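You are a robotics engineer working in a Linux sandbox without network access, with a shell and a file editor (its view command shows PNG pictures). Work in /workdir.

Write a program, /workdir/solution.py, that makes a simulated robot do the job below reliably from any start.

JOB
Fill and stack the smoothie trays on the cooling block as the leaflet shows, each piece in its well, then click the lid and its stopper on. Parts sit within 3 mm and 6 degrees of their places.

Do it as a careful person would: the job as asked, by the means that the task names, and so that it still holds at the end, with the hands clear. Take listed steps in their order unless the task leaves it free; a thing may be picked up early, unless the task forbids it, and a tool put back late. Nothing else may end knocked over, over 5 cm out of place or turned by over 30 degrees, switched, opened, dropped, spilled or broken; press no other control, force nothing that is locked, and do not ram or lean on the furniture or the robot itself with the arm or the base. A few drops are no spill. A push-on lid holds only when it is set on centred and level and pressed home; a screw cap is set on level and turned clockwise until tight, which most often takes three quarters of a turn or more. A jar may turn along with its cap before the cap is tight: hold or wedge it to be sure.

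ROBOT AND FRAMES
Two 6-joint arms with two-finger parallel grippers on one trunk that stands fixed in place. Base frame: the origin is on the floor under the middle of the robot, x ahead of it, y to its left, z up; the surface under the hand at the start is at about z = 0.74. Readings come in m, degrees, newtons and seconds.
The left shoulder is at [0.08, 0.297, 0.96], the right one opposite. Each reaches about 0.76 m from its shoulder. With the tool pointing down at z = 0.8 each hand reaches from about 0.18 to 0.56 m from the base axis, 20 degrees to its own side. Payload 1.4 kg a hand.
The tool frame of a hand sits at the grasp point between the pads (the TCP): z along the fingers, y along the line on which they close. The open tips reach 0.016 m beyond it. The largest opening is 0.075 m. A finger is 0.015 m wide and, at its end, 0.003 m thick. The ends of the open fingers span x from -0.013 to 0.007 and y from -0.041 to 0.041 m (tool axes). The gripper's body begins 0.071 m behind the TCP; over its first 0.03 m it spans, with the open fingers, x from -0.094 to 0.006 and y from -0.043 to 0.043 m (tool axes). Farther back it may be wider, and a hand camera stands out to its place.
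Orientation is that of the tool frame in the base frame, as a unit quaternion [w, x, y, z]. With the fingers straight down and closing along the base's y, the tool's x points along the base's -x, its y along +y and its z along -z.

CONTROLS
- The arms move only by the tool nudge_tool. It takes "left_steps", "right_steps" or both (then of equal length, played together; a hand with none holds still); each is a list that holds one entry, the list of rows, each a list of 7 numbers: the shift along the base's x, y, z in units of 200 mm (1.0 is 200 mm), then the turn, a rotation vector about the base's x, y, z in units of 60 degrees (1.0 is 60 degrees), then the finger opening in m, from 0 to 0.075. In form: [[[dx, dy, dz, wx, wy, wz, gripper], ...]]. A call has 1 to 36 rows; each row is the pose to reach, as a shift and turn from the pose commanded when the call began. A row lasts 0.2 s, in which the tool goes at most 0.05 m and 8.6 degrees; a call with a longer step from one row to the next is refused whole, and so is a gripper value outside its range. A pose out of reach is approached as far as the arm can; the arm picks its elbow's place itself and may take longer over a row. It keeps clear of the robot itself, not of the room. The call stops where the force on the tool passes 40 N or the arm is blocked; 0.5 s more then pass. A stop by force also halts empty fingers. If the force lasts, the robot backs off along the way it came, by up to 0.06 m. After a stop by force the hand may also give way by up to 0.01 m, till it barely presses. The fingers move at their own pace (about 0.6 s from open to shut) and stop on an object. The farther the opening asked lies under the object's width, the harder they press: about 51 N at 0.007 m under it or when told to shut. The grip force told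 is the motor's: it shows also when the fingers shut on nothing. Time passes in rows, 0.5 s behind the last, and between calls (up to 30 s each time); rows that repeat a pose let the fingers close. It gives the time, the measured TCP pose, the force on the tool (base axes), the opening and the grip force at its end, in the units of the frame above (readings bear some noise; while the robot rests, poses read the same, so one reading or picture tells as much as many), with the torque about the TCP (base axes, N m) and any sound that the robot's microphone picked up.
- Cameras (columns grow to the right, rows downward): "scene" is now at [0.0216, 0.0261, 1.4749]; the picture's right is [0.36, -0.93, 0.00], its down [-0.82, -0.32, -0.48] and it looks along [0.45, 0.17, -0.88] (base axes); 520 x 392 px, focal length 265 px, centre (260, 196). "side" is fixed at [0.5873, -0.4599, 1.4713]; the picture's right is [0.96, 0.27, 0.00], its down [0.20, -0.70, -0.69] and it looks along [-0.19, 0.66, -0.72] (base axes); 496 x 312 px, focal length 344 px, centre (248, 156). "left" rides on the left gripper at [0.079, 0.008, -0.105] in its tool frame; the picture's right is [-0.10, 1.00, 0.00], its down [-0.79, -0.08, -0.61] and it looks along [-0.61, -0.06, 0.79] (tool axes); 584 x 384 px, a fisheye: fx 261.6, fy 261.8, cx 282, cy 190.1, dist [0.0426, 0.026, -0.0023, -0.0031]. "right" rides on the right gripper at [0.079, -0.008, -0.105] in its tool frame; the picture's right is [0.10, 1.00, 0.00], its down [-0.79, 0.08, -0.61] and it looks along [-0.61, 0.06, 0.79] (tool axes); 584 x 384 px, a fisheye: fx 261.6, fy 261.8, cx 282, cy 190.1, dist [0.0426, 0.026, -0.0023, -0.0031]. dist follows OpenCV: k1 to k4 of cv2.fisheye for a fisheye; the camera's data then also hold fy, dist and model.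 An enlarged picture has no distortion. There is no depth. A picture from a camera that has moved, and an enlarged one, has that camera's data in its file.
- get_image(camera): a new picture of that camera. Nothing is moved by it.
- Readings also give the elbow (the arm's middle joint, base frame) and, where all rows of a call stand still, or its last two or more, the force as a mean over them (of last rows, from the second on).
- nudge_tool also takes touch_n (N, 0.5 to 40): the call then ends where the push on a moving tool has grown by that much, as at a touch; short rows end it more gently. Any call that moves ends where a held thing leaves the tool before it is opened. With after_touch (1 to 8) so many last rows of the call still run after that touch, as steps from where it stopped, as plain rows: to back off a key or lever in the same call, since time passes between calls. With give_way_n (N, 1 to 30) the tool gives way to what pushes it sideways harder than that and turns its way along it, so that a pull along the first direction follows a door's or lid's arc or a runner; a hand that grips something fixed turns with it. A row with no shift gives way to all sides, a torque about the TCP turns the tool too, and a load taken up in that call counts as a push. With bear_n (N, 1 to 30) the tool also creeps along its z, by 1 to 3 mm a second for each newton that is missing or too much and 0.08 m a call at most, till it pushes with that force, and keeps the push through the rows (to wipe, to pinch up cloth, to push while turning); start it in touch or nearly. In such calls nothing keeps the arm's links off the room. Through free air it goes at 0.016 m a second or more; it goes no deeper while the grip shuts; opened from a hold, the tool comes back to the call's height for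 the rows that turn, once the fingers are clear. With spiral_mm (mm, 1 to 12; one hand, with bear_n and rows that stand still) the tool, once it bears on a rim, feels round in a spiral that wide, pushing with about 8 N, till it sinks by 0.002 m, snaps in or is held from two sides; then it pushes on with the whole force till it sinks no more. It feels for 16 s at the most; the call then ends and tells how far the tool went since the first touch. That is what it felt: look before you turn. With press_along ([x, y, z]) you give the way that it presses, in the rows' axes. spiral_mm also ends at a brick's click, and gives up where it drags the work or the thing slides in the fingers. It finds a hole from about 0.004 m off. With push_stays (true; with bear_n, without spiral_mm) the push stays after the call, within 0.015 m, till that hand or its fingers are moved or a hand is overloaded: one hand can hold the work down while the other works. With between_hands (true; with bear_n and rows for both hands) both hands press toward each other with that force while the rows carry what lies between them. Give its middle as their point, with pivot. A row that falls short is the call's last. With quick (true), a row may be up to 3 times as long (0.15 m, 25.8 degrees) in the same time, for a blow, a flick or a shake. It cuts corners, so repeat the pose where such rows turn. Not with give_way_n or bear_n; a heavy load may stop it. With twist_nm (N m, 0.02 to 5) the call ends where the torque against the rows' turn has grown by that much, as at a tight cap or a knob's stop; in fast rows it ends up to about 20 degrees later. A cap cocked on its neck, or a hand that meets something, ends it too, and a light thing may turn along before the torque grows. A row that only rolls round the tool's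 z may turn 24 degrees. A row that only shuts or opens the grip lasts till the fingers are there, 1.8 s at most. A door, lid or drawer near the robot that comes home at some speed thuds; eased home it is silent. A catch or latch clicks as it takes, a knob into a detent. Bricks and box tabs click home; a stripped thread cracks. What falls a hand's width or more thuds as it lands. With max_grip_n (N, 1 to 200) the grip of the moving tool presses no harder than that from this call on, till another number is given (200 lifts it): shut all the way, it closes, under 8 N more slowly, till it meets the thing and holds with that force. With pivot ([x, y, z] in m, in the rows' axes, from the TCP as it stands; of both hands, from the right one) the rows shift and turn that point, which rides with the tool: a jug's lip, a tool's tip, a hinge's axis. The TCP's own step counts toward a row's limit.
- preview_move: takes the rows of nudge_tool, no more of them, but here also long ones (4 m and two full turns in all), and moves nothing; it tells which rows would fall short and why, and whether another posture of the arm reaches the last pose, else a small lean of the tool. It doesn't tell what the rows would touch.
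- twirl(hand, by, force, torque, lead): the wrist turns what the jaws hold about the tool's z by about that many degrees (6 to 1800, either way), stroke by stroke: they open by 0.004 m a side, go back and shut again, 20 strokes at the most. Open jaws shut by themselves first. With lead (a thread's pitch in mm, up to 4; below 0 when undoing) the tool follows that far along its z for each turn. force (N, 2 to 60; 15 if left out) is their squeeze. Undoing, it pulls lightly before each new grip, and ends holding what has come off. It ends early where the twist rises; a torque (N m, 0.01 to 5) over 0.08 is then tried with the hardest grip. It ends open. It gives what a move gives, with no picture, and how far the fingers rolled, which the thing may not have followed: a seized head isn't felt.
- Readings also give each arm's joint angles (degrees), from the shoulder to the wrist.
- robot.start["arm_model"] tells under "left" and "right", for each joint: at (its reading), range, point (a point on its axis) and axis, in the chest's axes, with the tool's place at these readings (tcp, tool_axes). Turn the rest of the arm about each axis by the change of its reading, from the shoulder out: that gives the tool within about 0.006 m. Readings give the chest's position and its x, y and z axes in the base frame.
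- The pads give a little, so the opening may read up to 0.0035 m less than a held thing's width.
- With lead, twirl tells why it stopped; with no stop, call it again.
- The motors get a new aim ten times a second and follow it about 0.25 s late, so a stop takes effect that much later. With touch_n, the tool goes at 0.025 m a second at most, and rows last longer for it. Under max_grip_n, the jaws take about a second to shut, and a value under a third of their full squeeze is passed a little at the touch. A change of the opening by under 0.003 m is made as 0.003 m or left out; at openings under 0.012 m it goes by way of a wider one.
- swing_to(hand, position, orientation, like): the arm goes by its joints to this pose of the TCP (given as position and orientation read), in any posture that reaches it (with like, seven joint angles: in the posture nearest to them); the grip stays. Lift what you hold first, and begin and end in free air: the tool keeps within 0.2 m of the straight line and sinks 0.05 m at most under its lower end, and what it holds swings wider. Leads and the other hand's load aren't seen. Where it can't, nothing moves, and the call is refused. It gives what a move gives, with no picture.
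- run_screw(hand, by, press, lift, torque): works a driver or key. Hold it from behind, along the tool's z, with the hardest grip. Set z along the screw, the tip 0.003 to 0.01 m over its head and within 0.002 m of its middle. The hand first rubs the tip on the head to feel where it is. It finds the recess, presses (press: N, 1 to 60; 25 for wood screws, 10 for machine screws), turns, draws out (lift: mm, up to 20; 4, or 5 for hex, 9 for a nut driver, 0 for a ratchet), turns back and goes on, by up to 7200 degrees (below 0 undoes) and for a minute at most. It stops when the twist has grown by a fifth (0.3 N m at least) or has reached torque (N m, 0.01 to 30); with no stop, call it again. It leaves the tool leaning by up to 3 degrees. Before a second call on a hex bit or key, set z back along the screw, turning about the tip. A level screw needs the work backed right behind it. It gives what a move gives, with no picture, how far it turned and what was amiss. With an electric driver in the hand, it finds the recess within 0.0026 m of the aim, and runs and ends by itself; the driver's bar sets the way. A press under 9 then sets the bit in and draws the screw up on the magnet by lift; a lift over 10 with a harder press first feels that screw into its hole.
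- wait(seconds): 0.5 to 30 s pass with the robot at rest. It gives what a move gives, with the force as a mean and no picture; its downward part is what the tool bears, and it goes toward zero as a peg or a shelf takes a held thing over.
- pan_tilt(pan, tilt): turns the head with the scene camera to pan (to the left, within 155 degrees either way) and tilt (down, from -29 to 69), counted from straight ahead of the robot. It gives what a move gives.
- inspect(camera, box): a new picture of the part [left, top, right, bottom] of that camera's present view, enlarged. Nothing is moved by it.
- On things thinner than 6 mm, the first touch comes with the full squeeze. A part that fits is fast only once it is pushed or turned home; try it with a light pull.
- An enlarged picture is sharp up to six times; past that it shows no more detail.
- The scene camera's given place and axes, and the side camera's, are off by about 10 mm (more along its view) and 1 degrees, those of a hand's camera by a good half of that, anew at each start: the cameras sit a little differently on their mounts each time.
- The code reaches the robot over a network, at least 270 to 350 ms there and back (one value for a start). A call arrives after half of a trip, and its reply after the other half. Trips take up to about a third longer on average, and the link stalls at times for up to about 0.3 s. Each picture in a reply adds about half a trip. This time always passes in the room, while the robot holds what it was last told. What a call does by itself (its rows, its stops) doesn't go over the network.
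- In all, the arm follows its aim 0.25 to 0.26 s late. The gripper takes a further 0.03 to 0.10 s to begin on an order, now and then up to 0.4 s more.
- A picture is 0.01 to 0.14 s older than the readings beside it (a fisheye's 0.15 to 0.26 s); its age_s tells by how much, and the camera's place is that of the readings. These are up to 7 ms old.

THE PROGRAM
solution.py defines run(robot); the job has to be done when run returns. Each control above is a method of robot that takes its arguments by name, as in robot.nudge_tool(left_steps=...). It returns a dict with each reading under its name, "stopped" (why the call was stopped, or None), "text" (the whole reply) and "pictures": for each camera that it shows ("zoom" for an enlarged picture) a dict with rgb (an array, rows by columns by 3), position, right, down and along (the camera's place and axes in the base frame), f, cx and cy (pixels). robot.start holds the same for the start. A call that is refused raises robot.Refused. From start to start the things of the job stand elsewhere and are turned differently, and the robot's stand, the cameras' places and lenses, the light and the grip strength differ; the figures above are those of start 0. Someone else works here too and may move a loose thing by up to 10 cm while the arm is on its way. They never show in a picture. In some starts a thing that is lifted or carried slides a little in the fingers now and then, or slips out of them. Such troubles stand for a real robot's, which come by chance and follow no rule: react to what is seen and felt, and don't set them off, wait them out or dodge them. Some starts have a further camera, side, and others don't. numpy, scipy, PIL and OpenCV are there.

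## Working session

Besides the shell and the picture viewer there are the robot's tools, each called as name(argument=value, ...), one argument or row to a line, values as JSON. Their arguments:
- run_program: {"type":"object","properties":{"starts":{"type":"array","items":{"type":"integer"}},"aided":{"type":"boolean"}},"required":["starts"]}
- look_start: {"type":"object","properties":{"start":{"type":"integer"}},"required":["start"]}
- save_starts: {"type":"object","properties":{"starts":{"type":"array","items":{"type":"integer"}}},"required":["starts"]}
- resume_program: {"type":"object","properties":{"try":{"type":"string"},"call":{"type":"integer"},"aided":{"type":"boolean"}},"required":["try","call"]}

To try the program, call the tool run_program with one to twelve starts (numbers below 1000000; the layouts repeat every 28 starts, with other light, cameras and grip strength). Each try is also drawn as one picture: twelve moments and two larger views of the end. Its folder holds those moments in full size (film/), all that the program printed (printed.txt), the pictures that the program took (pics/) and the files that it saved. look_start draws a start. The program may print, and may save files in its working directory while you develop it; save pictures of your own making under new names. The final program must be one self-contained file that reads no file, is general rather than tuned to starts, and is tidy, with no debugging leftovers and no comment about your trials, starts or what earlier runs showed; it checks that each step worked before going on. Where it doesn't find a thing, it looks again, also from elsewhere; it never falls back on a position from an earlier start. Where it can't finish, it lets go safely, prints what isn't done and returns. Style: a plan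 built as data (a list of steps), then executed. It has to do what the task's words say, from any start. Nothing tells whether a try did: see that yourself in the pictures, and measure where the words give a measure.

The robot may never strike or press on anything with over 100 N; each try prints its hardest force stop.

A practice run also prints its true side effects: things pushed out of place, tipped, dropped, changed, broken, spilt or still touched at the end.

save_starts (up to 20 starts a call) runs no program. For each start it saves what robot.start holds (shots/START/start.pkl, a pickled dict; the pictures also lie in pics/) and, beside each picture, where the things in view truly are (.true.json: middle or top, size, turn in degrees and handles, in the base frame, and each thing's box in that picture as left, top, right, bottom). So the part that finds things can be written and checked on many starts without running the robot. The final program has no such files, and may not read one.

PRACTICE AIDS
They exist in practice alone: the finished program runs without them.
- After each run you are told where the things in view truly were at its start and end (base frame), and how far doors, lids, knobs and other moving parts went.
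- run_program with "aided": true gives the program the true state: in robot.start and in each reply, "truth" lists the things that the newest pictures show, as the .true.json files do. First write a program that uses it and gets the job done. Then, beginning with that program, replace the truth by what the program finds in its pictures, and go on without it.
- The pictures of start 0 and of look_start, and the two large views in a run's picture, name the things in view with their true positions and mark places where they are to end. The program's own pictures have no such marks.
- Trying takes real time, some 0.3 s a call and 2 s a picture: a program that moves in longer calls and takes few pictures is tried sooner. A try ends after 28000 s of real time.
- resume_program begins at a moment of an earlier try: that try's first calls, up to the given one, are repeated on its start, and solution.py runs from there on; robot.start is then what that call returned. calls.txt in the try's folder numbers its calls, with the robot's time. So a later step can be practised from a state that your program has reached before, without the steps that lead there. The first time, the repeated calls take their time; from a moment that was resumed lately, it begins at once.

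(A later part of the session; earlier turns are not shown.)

View /workdir/v/a.png

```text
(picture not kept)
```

```bash
cd /workdir; wc -l src/*; ls tools; ls runs 2>/dev/null | tail
```

```text
  110 src/a_base.py
  137 src/b_parts.py
  310 src/c_vision.py
  106 src/d_chain.py
  210 src/e_arm.py
  317 src/f_room.py
  211 src/g_plan.py
  409 src/h_skills.py
   52 src/y_steps.py
 1862 total
build.py
col.py
dev.py
e1.py
e2.py
e3.py
e4.py
e5.py
e6.py
e7.py
e8.py
ed.py
grade.py
kin0.py
lib.py
lint.py
mont.py
r
rec.py
summ.py
t1.py
t10.py
t11.py
t12.py
t13.py
t14.py
t15.py
t16.py
t17.py
t18.py
t19.py
t2.py
t3.py
t4.py
t5.py
t6.py
t7.py
t8.py
t9.py
v0.py
x1.py
x2.py
x3.py
x4.py
029_start119
029_start14
029_start15
029_start16
029_start17
029_start4
029_start6
029_start9
030_start119
030_start4
```

```bash
cd /workdir; cat src/a_base.py src/b_parts.py src/c_vision.py
```

```text
"""Fill and stack the smoothie trays on the cooling block, then click the lid and its stopper on.

The head camera finds the parts by fitting their shapes to picture edges. Each arm is calibrated
against those parts with its hand camera, and every grasp and placement is aimed and checked by sight.
Poses are 4x4 matrices; lengths are in metres and angles in radians unless a name says otherwise.
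"""
from collections import Counter, namedtuple
from contextlib import suppress
from dataclasses import dataclass, field
from itertools import product

import cv2
import numpy as np
from numpy.linalg import inv, norm
from scipy import ndimage
from scipy.optimize import least_squares
from scipy.spatial.transform import Rotation

DEG = np.pi / 180
X, Y, Z = np.eye(3)


class Setback(Exception):
    """A step did not work out; it may be tried again after a fresh look."""


# ---------------------------------------------------------------- geometry

def rotation(vectors):
    vectors = np.array(vectors, float)
    return Rotation.from_rotvec(vectors.reshape(-1, 3)).as_matrix().reshape(*vectors.shape, 3)


def rotvec(matrix):
    return Rotation.from_matrix(matrix[..., :3, :3]).as_rotvec()


def frame(position=(0, 0, 0), axes=np.eye(3)):
    pose = np.zeros((*np.broadcast_shapes(np.shape(position)[:-1], np.shape(axes)[:-2]), 4, 4))
    pose[..., :3, :3], pose[..., :3, 3], pose[..., 3, 3] = axes, position, 1
    return pose


def turn(axis, angle):
    return frame(axes=rotation(np.multiply.outer(angle, axis)))


def moved(pose, shift=(0, 0, 0), spin=(0, 0, 0)):
    """The pose shifted, and turned about its own origin, in the outer frame's axes."""
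    return frame(pose[..., :3, 3] + shift, rotation(spin) @ pose[..., :3, :3])


def difference(target, pose):
    """The shift and spin that take pose to target."""
    return target[..., :3, 3] - pose[..., :3, 3], rotvec(target @ inv(pose))


def transform(pose, points):
    shift = pose[:3, 3] if pose.ndim == 2 else pose[..., None, :3, 3]
    return np.asarray(points) @ np.swapaxes(pose[..., :3, :3], -1, -2) + shift


def tilt_of(pose):
    return np.arccos(np.clip(np.abs(pose[..., 2, 2]), 0, 1))


def yaw_of(pose):
    return np.arctan2(pose[1, 0], pose[0, 0])


def level(position, yaw=0.0):
    return frame(position, rotation(Z * yaw))


def unit(vectors):
    return vectors / np.maximum(norm(vectors, axis=-1, keepdims=True), 1e-12)


def circle(radius, z, centre=(0, 0), count=24):
    """Points and outward normals of a level circle."""
    angles = np.arange(count) * 2 * np.pi / count
    normals = np.c_[np.cos(angles), np.sin(angles), np.zeros(count)]
    return normals * radius + [*centre, z], normals


def rectangle(half, corner, z, centre=(0, 0), spacing=0.005):
    """Points and outward normals of the straight sides of a level rectangle with rounded corners."""
    points, normals = [], []
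    for normal in (X, Y, -X, -Y):
        along = np.cross(Z, normal)
        length = np.abs(along[:2]) @ half - corner
        for step in np.linspace(-length, length, int(2 * length / spacing) + 1):
            points.append(normal * (np.abs(normal[:2]) @ half) + along * step + [*centre, z])
            normals.append(normal)
    return np.array(points), np.array(normals)


def lathe(profile, count=24):
    return np.vstack([circle(radius, z, count=count)[0] for radius, z in profile])


def box(low, high):
    return np.array(list(product(*zip(low, high))), float)


def tiles(low, high, size=0.04):
    """A box cut into smaller ones, side by side."""
    xs, ys = (np.linspace(low[k], high[k], int((high[k] - low[k]) / size) + 2) for k in (0, 1))
    return [box((xs[i], ys[j], low[2]), (xs[i + 1], ys[j + 1], high[2]))
            for i, j in product(range(len(xs) - 1), range(len(ys) - 1))]

# ---------------------------------------------------------------- the parts

TABLE_Z = 0.74
BOARD_Z = TABLE_Z + 0.010
RIM_HALF = np.array([0.090, 0.0625])
WALL = 0.003
BLOCK_HEIGHT = 0.030
TRAY_HEIGHT = 0.036
TRAY_PITCH = 0.031
WELL_RIDGE_Z, WELL_FLOOR_Z = -0.0253, -0.0286
WELLS = {"middle": (0, 0), "round 1": (-0.052, 0.027), "round 2": (0.052, -0.027),
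         "long 1": (0.050, 0.029), "long 2": (-0.050, -0.029)}
LID_HEIGHT = 0.007
KNOB_RADIUS, KNOB_HEIGHT, HOLE_RADIUS = 0.019, 0.014, 0.0062

# Each material lies along a streak in (log R/G, log G/B), counted from the table's colour: end, end, width.
COLOURS = {
    "grey": ((-0.01, 0.01), (0.08, -0.06), 0.05),
    "wood": ((0.16, 0.22), (0.29, 0.48), 0.035),
    "banana": ((0.08, 0.17), (0.14, 0.42), 0.04),
    "nut": ((0.27, 0.22), (0.42, 0.41), 0.04),
    "apricot": ((0.56, 0.48), (0.68, 1.08), 0.08),
    "date": ((0.22, 0.0), (0.46, 0.12), 0.055),
    "pink": ((0.30, -0.13), (0.75, -0.24), 0.08),
    "yellow": ((0.22, 0.72), (0.33, 1.85), 0.08),
    "green": ((-0.20, 0.20), (-0.67, 0.66), 0.09),
    "blue": ((-0.20, -0.33), (-0.80, -0.62), 0.12),
}


@dataclass(eq=False)
class Shape:
    """A part's look: convex solids seen by their outline, and level edges that are bright on their inner side."""
    colour: str
    radius: float
    solids: list = field(default_factory=list)
    edges: list = field(default_factory=list)
    roughness: float = 0.00018


def inward(edge):
    return edge[0], -edge[1]


def rim_edges():
    return [rectangle(RIM_HALF, 0.008, 0), inward(rectangle(RIM_HALF - WALL, 0.006, 0))]


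def well_edges():
    edges = []
    for name, centre in WELLS.items():
        if name.startswith("long"):
            edges += [rectangle((0.0240, 0.0140), 0.006, WELL_RIDGE_Z, centre, 0.007),
                      inward(rectangle((0.0218, 0.0118), 0.004, WELL_RIDGE_Z, centre, 0.007))]
        else:
            edges += [circle(0.0194, WELL_RIDGE_Z, centre, 16), inward(circle(0.0172, WELL_RIDGE_Z, centre, 16))]
    return edges


def mirrored(profile):
    return profile + [(radius, -z) for radius, z in profile if z]


OBLONG = np.array([(x, size * side * y, size * z) for side in (1, -1)
                   for size, x in mirrored([(1, 0), (0.96, 0.006), (0.82, 0.0146), (0.39, 0.020)])
                   for y, z in mirrored([(0.010, 0.0005), (0.0072, 0.0055), (0.003, 0.008)])])
SHAPES = {
    "block": Shape("blue", 0.11, edges=rim_edges()),
    "yellow tray": Shape("yellow", 0.11, edges=rim_edges() + well_edges()),
    "green tray": Shape("green", 0.11, edges=rim_edges() + well_edges()),
    "pink tray": Shape("pink", 0.11, edges=rim_edges() + well_edges()),
    "lid": Shape("grey", 0.11, edges=[rectangle(RIM_HALF, 0.008, 0, spacing=0.003), circle(KNOB_RADIUS, KNOB_HEIGHT - 0.001),
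                                      inward(circle(HOLE_RADIUS, KNOB_HEIGHT - 0.0008))]),
    "banana": Shape("banana", 0.018, [lathe(mirrored([(0.0149, 0.0077), (0.0132, 0.010)]))],
                    [circle(0.0148, 0.0077, count=40), circle(0.0132, 0.010, count=60)], 0.0004),
    "apricot": Shape("apricot", 0.017, [lathe(mirrored([(0.015, 0.001), (0.0143, 0.0038), (0.0108, 0.008)]))], [], 0.0003),
    "date": Shape("date", 0.021, [OBLONG * [1, 0.955, 1]], [], 0.0003),
    "nut": Shape("nut", 0.021, [OBLONG * 1.005], [], 0.0003),
    "stopper": Shape("blue", 0.016, [lathe([(0.011, 0), (0.011, 0.00325), (0.00725, 0.0053)]),
                                     lathe([(0.00725, 0.003), (0.0069, 0.0153), (0.0061, 0.016)]),
                                     lathe([(0.0046, -0.0053), (0.0059, -0.0041), (0.0059, 0.001)])]),
}
KNOB_RINGS = [circle(radius, z, count=60) for radius, z in ((KNOB_RADIUS, -KNOB_HEIGHT), (KNOB_RADIUS, -0.0014), (0.0176, 0), (0.0073, 0))]
KNOB = Shape("grey", KNOB_RADIUS, edges=KNOB_RINGS + [inward(ring) for ring in KNOB_RINGS], roughness=0.00012)
TRAYS = ("yellow tray", "green tray", "pink tray")
PIECES = ("banana", "apricot", "date", "nut")
SMALL = (*PIECES, "stopper")
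ROUND = ("banana", "apricot", "stopper")
TOPPLED = 48 * DEG
TOPPLED_REST = {"banana": [79], "apricot": [75], "date": [64], "nut": [64], "stopper": [40, 109]}


def tray_body(height, floor_z):
    (long, short), body = RIM_HALF, tiles((*-RIM_HALF, -height), (*RIM_HALF, floor_z))
    walls = tiles((-long, short - WALL, floor_z), (long, short, 0)) + tiles((long - WALL, -short, floor_z), (long, short, 0))
    return body + walls + [wall * [-1, -1, 1] for wall in walls]


# The room that each part takes up, as convex solids.
BODIES = {
    **{kind: SHAPES[kind].solids for kind in PIECES},
    "stopper": SHAPES["stopper"].solids + [lathe([(0.005, -0.0063), (0.006, 0)])],
    **{kind: tray_body(TRAY_HEIGHT, WELL_FLOOR_Z) for kind in TRAYS},
    "block": tray_body(BLOCK_HEIGHT, -0.0055),
    "lid": tiles((*-RIM_HALF, -LID_HEIGHT), (*RIM_HALF, 0)) + [lathe([(KNOB_RADIUS, 0), (KNOB_RADIUS, KNOB_HEIGHT)])],
    "holder": [lathe([(0.011, -0.004), (0.011, 0.004)])],
}

# Cross-sections of a finger in the tool frame: z, least x, greatest x, inner and outer face beyond the pad.
FINGER = np.array([(0.016, -0.0054, 0.0060, 0.0, 0.00275), (-0.0118, -0.0298, 0.0065, 0.00016, 0.0074),
                   (-0.044, -0.058, 0.0070, 0.00036, 0.0204), (-0.058, -0.092, 0.0070, 0.0004, 0.027)])
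TIPS = np.array([0, 0, 0.016])
WIDEST = 0.075
PALM = box((-0.094, -0.047, -0.087), (0.007, 0.047, -0.054))


def finger_solids(gap, sections=FINGER):
    rings = [[(x, gap / 2 + y, z) for x in (low, high) for y in faces] for z, low, high, *faces in sections]
    return [np.vstack(pair) * [1, side, 1] for pair in zip(rings, rings[1:]) for side in (1, -1)]




# ---------------------------------------------------------------- the surroundings

BOARD_HALF = np.array([0.164, 0.144])
USUAL_TOP = {"block": TABLE_Z + BLOCK_HEIGHT, "lid": BOARD_Z + LID_HEIGHT, **dict.fromkeys(TRAYS, BOARD_Z + TRAY_HEIGHT)}
FLOOR_Z = {"block": -0.0055, **dict.fromkeys(TRAYS, WELL_FLOOR_Z), "lid": 0.0}
RISE = {"block": 0.0, **dict.fromkeys(TRAYS, TRAY_PITCH), "lid": 0.004}
FOOT = {**dict.fromkeys(TRAYS, 0.005), "lid": 0.003, "stopper": 0.0053}
HEAD_POSES = [(18, 58), (-25, 55), (50, 55)]

# The plate that carries the arms, and the leaflet that leans back behind the board (from the board's middle).
PLATE_EDGE = 0.16
PLATE = box((-0.2, -0.42, TABLE_Z), (PLATE_EDGE, 0.42, 0.87))
LEAFLET = [box((0.185 + 0.54 * z, 0.05, z), (0.2 + 0.54 * z, 0.49, z + 0.02)) for z in np.arange(0, 0.3, 0.02)]

# ---------------------------------------------------------------- seeing

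Fit = namedtuple("Fit", "pose support covariance")


def chroma(rgb):
    logs = np.log(rgb + 8)
    return logs[..., :2] - logs[..., 1:]


def colour_distance(tone, colour):
    start, end, width = COLOURS[colour]
    streak = np.subtract(end, start)
    offset = tone - start
    share = np.clip(offset @ streak / (streak @ streak), 0, 1)
    return norm(offset - share[..., None] * streak, axis=-1) / width


def closeness(distance, tolerance=1.3):
    return 1 / (1 + (distance / tolerance) ** 4)


class View:
    """An enlarged (distortion-free) picture, its camera's pose and the table's colour in that camera."""

    def __init__(self, picture, pose, cast):
        self.rgb = cv2.GaussianBlur(picture["rgb"].astype(np.float32), (0, 0), 0.7)
        self.focal = picture["f"]
        self.centre = np.array([picture["cx"], picture["cy"]]) - 0.5
        self.pose = pose
        self.cast = cast
        self.hidden = np.zeros(self.rgb.shape[:2], bool)

    def project(self, points):
        local = transform(inv(self.pose), points)
        return local[..., :2] / np.maximum(local[..., 2:], 0.005) * self.focal + self.centre

    def rays(self, pixels):
        flat = (np.asarray(pixels, float) - self.centre) / self.focal
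        return np.concatenate([flat, np.ones_like(flat[..., :1])], -1) @ self.pose[:3, :3].T

    def on_plane(self, pixels, z):
        rays = self.rays(pixels)
        return self.pose[:3, 3] + rays * (z - self.pose[2, 3]) / rays[..., 2:]

    def scale(self, point):
        """Pixels per metre at a point."""
        return self.focal / max(transform(inv(self.pose), point)[2], 0.03)

    def shows(self, pixels):
        height, width = self.hidden.shape
        columns, rows = np.round(pixels).astype(int).T
        inside = (columns > 2) & (rows > 2) & (columns < width - 3) & (rows < height - 3)
        return inside & ~self.hidden[rows.clip(0, height - 1), columns.clip(0, width - 1)]

    def sample(self, pixels):
        return cv2.remap(self.rgb, pixels.astype(np.float32), None, cv2.INTER_LINEAR, borderMode=cv2.BORDER_REPLICATE)

    def likeness(self, rgb, colour):
        return closeness(colour_distance(chroma(rgb) - self.cast, colour))

    def unlikeness(self, rgb, colour):
        """The distance from a colour, counting less in deep shadow."""
        if colour == "dark":
            return np.zeros(rgb.shape[:-1])
        return colour_distance(chroma(rgb) - self.cast, colour) / np.hypot(1, 45 / (rgb.mean(-1) + 8))

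    def mask(self, colour, blur=0.8):
        return (self.likeness(cv2.GaussianBlur(self.rgb, (0, 0), blur), colour) > 0.5) & ~self.hidden

    def cover(self, solids, pose=np.eye(4)):
        """The pixels that convex solids at this pose take up."""
        covered = np.zeros(self.hidden.shape, np.uint8)
        for solid in solids:
            pixels = np.round(self.project(transform(pose, solid)).clip(-3e4, 3e4)).astype(np.int32)
            cv2.fillConvexPoly(covered, cv2.convexHull(pixels), 1)
        return covered > 0


def outline_samples(view, solids, pose, spacing):
    """Points along the joint outline of convex solids, with their outward normals in the picture."""
    hulls = []
    for solid in solids:
        corners = transform(pose, solid)
        pixels = view.project(corners)
        order = cv2.convexHull(pixels.astype(np.float32), returnPoints=False)[:, 0]
        sides = np.roll(pixels[order], -1, 0) - pixels[order]
        hulls.append((corners[order], pixels[order], unit(sides[:, ::-1] * [1, -1]), norm(sides, axis=1)))
    points, normals = [], []
    for hull in hulls:
        corners, _, outward, lengths = hull
        ends = np.cumsum(lengths)
        marks = np.arange(0, ends[-1], max(spacing * view.scale(pose[:3, 3]), 1.5))
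        side = np.searchsorted(ends, marks, "right")
        share = ((ends[side] - marks) / lengths[side])[:, None]
        spots = corners[side] * share + np.roll(corners, -1, 0)[side] * (1 - share)
        free = np.ones(len(spots), bool)
        for other in hulls:
            if other is not hull:
                free &= ((view.project(spots)[:, None] - other[1]) * other[2]).sum(-1).max(1) > 1
        points.append(spots[free])
        normals.append(outward[side][free])
    return np.vstack(points), np.vstack(normals)


def edge_samples(view, edges, pose):
    """Points along level edges that no wall hides, with their outward normals in the picture."""
    local, outward = (np.vstack(part) for part in zip(*edges))
    eye = inv(pose)[:3] @ view.pose[:, 3]
    at_rim = local + (eye - local) * (local[:, 2:] / (local[:, 2:] - eye[2]))
    seen = (local[:, 2] >= 0) | (np.abs(at_rim[:, :2]) < RIM_HALF - 2 * WALL).all(1)
    local, outward = local[seen], outward[seen]
    pixels = view.project(transform(pose, local))
    along = unit(view.project(transform(pose, local + 1e-4 * np.cross(outward, Z))) - pixels)
    return transform(pose, local), along[:, ::-1] * [1, -1]


def samples(view, shape, pose):
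    if not shape.solids:
        return edge_samples(view, shape.edges, pose)
    found = [outline_samples(view, shape.solids, pose, 0.0012)]
    facing = unit(view.pose[:3, 3] - pose[:3, 3]) @ pose[:3, 2]
    if shape.edges and abs(facing) > 0.35:
        found.append(edge_samples(view, shape.edges, pose @ turn(X, np.pi * (facing < 0))))
    return [np.vstack(part) for part in zip(*found)]


def edge_candidates(view, shape, pixels, normals, reach, flank, keep=5):
    """For each sample the likeliest offsets of the shape's edge along its normal, and their weights."""
    steps = np.linspace(-reach, reach, int(np.clip(4 * reach, 17, 101)))
    spots = pixels[:, None] + normals[:, None] * steps[:, None]
    along = normals[:, None, ::-1] * [1, -1]

    def colour_at(step):
        return sum(view.sample(spots + step * normals[:, None] + side * flank * along) for side in (-0.8, 0, 0.8)) / 3

    before, behind = colour_at(-0.8), colour_at(0.8)
    slope = norm(before - behind, axis=-1)
    rise, fall = slope - np.roll(slope, 1, 1), slope - np.roll(slope, -1, 1)
    peaks = (rise >= 0) & (fall > 0)
    peaks[:, [0, -1]] = False
    inner, outer = colour_at(-flank)[peaks], colour_at(flank)[peaks]
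    inner_off, outer_off = view.unlikeness(inner, shape.colour), view.unlikeness(outer, shape.colour)
    contrast = 1 - 0.92 * closeness(outer_off)
    if shape.edges:
        contrast = np.maximum(contrast, (before - behind).sum(-1)[peaks] > 0)
    elif shape.colour == "dark":
        beyond = np.minimum(outer, colour_at(3 * flank)[peaks])
        contrast = np.tanh(((beyond - inner).mean(-1).clip(0) / (0.25 * view.rgb[::8, ::8].mean())) ** 2)
    weights = np.zeros(slope.shape)
    weights[peaks] = (np.tanh((slope[peaks] / (0.05 * inner.mean(-1) + 2)) ** 2)
                      * closeness(inner_off, np.hypot(1.3, 0.4 * outer_off)) * contrast)
    offsets = steps + peaks * (steps[1] - steps[0]) * 0.5 * (rise - fall) / (np.abs(rise + fall) + 1e-6)
    best = np.argsort(-weights, axis=1)[:, :keep]
    return np.take_along_axis(offsets, best, 1), np.take_along_axis(weights, best, 1)


def edge_terms(view, shape, pose, reach):
    """What one view offers to a fit: how each edge sample moves with the pose, and its candidates."""
    points, normals = samples(view, shape, pose)
    pixels = view.project(points)
    shown = view.shows(pixels)
    if shown.sum() < 8:
        return None
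    points, normals, pixels = points[shown], normals[shown], pixels[shown]
    scale = view.scale(pose[:3, 3])
    by_shift = np.stack([((view.project(points + 1e-5 * axis) - pixels) * normals).sum(1) for axis in (X, Y, Z)], 1) * 1e5
    jacobian = np.hstack([by_shift, np.cross(points - pose[:3, 3], by_shift)])
    noise = max(0.5, scale * shape.roughness)
    reach = max(reach * scale, 4 * noise)
    flank = 3.5 if shape.solids else np.clip(0.0008 * scale, 1.5, 3.5)
    offsets, weights = edge_candidates(view, shape, pixels, normals, reach, flank)
    return jacobian, normals, offsets, weights, reach, noise


def best_change(terms, stiffness, gone, guesses):
    """From several guesses, climb to the change of pose that brings most samples onto a candidate edge."""
    changes = guesses
    for width in np.geomspace(0.35, 0.08, 8):
        system, pull, support = np.diag(stiffness)[None], -stiffness * gone, 0
        for jacobian, offsets, weights, reach, noise in terms:
            sigma = max(width * reach, noise)
            near = weights * np.exp(-0.5 * np.minimum(((offsets - (changes @ jacobian.T)[..., None]) / sigma) ** 2, 60))
            total = near.sum(-1) + 1e-9
            trust = total / (total + 0.3) / (2 * sigma) ** 2
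            system = system + jacobian.T @ (jacobian * trust[..., None])
            pull = pull + (trust * (near * offsets).sum(-1) / total) @ jacobian
            support = support + near.max(-1).mean(-1) / len(terms)
        changes = np.linalg.solve(system, pull[..., None])[..., 0]
    best = np.argmax(support - 0.005 * (gone + changes) ** 2 @ stiffness)
    return changes[best], float(support[best]), system[best]


def fit(views, shape, start, spread, reach, slack=0.0015):
    """Fit a shape's pose to the edges in some views.

    spread: how far the pose may lie from start (three shifts, three spins); reach: how far edges are sought;
    slack: how far the views after the first may be displaced. support is the share of edges that were found.
    """
    pose, count = start, 4 + 2 * len(views)
    spread = np.r_[spread, [slack] * (count - 6)]
    lever = np.r_[1, 1, 1, [shape.radius] * 3, [1] * (count - 6)]
    step, support, system = np.zeros(count), 0.0, None
    scatter = np.random.default_rng(0).normal(size=(24, count)) * (np.arange(24) > 0)[:, None]
    for reach in [reach * 0.4 ** k for k in range(6) if k < 2 or reach * 0.4 ** k > 0.0007] + [0]:
        terms = []
        for index, view in enumerate(views):
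            centre, shift = view.centre, np.zeros((2, count))
            if index:
                shift[:, 4 + 2 * index:6 + 2 * index] = view.scale(pose[:3, 3]) * np.eye(2)
            view.centre = centre + shift @ step
            term = edge_terms(view, shape, pose, reach)
            view.centre = centre
            if term:
                terms.append((np.pad(term[0], ((0, 0), (0, count - 6))) + term[1] @ shift, *term[2:]))
        if not terms:
            return Fit(pose, 0.0, np.diag(spread[:6] ** 2))
        guesses = scatter[:24 if reach > 0.0025 else 1] * np.minimum(spread, 0.4 * reach / lever)
        gone = np.r_[np.concatenate(difference(pose, start)), step[6:]]
        change, support, system = best_change(terms, spread ** -2, gone, guesses)
        pose, step = moved(pose, change[:3], change[3:6]), step + change
    return Fit(pose, support, inv(system)[:6, :6])


def support_of(found):
    return found.support


def freedom(shift, tilt, yaw, height=None):
    return np.array([shift, shift, shift if height is None else height, tilt * DEG, tilt * DEG, yaw * DEG])


def blobs(mask, opening=3):
    """The pixels of each patch of a mask, largest first."""
    disc = cv2.getStructuringElement(cv2.MORPH_ELLIPSE, (opening, opening))
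    labels, _ = ndimage.label(cv2.morphologyEx(mask.astype(np.uint8), cv2.MORPH_OPEN, disc))
    found = [np.argwhere(labels[window] == index + 1)[:, ::-1] + [window[1].start, window[0].start]
             for index, window in enumerate(ndimage.find_objects(labels))]
    return sorted(found, key=len, reverse=True)


def match_box(view, pixels, top_z, depth):
    """The level pose of a tray-sized box that best covers these pixels, and their overlap."""
    patch = np.zeros(view.hidden.shape, bool)
    patch[pixels[:, 1], pixels[:, 0]] = True
    patch = ndimage.binary_fill_holes(patch)

    def overlap(guess):
        covered = view.cover([box((*-RIM_HALF, -depth), (*RIM_HALF, 0))], level((*guess[:2], top_z), guess[2]))
        return (covered & patch).sum() / (covered | patch).sum()

    middle = view.on_plane(pixels.mean(0), top_z - depth / 2)
    best = max((np.r_[middle[:2], yaw] for yaw in np.arange(0, 180, 10) * DEG), key=overlap)
    for step in (0.008, 0.008, 0.004, 0.004, 0.002, 0.002):
        for axis in (X, Y, 10 * Z):
            best = max((best, best + step * axis, best - step * axis), key=overlap)
    return level((*best[:2], top_z), best[2]), overlap(best)


def from_above(view, centre, half, z, cell):
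    """The picture laid onto a level square of the world (rows along y, columns along x), and its points."""
    steps = np.arange(-half, half + cell / 2, cell)
    points = np.stack([*np.meshgrid(centre[0] + steps, centre[1] + steps), np.full((len(steps),) * 2, z)], -1)
    return view.sample(view.project(points)), points


def lid_guesses(view, centre, half, z, cell=0.0025, count=4):
    """Level poses at which a bright, colourless rectangle of the lid's size stands out."""
    rgb, points = from_above(view, centre, half, z, cell)
    pale = np.log(rgb.min(-1) + 8) + 0.2 * view.likeness(rgb, "grey")
    long, short = np.round(RIM_HALF / cell).astype(int)
    found = []
    for degrees in range(0, 180, 3):
        warp = cv2.getRotationMatrix2D(((len(pale) - 1) / 2,) * 2, degrees, 1)
        turned = cv2.warpAffine(pale, warp, pale.shape, borderMode=cv2.BORDER_REPLICATE)
        score = 1
        for axis, offset, window in ((1, long, (1, 2 * short)), (0, short, (2 * long, 1))):
            drop = np.roll(turned, 1, axis) - np.roll(turned, -1, axis)
            for sign in (1, -1):
                side = cv2.blur(np.tanh(sign * drop / 0.15), window).clip(0, 1)
                score = score * (0.1 + np.roll(side, -sign * offset, axis))
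        _, best, _, spot = cv2.minMaxLoc(score)
        column, row = np.round(cv2.invertAffineTransform(warp) @ [*spot, 1]).astype(int).clip(0, len(pale) - 1)
        found.append((best, level(points[row, column], degrees * DEG)))
    return [pose for _, pose in sorted(found, key=lambda entry: -entry[0])[:count]]


def commonest_tone(tones, tone):
    """The densest spot among the tones around the given one."""
    for width in np.geomspace(0.08, 0.02, 16):
        tone = np.average(tones, 0, np.exp(-0.5 * (norm(tones - tone, axis=1) / width) ** 2) + 1e-12)
    return tone


def cast_like(view, overview):
    """The table's colour in one camera, from the places that a camera of known cast sees too."""
    height, width = view.hidden.shape
    pixels = np.mgrid[4:width:8, 4:height:8].reshape(2, -1).T
    pixels = pixels[view.shows(pixels)]
    others = overview.project(view.on_plane(pixels, BOARD_Z))
    here, there = view.sample(pixels[None])[0], overview.sample(others[None])[0]
    plain = overview.shows(others) & (overview.likeness(there, "grey") > 0.5) & (here.max(1) < 250)
    return overview.cast + commonest_tone(chroma(here[plain]) - chroma(there[plain]), np.zeros(2))


def camera_pose(picture):
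    axes = np.c_[picture["right"], picture["down"], picture["along"]]
    return frame(picture["position"], rotation(rotvec(axes)))
```

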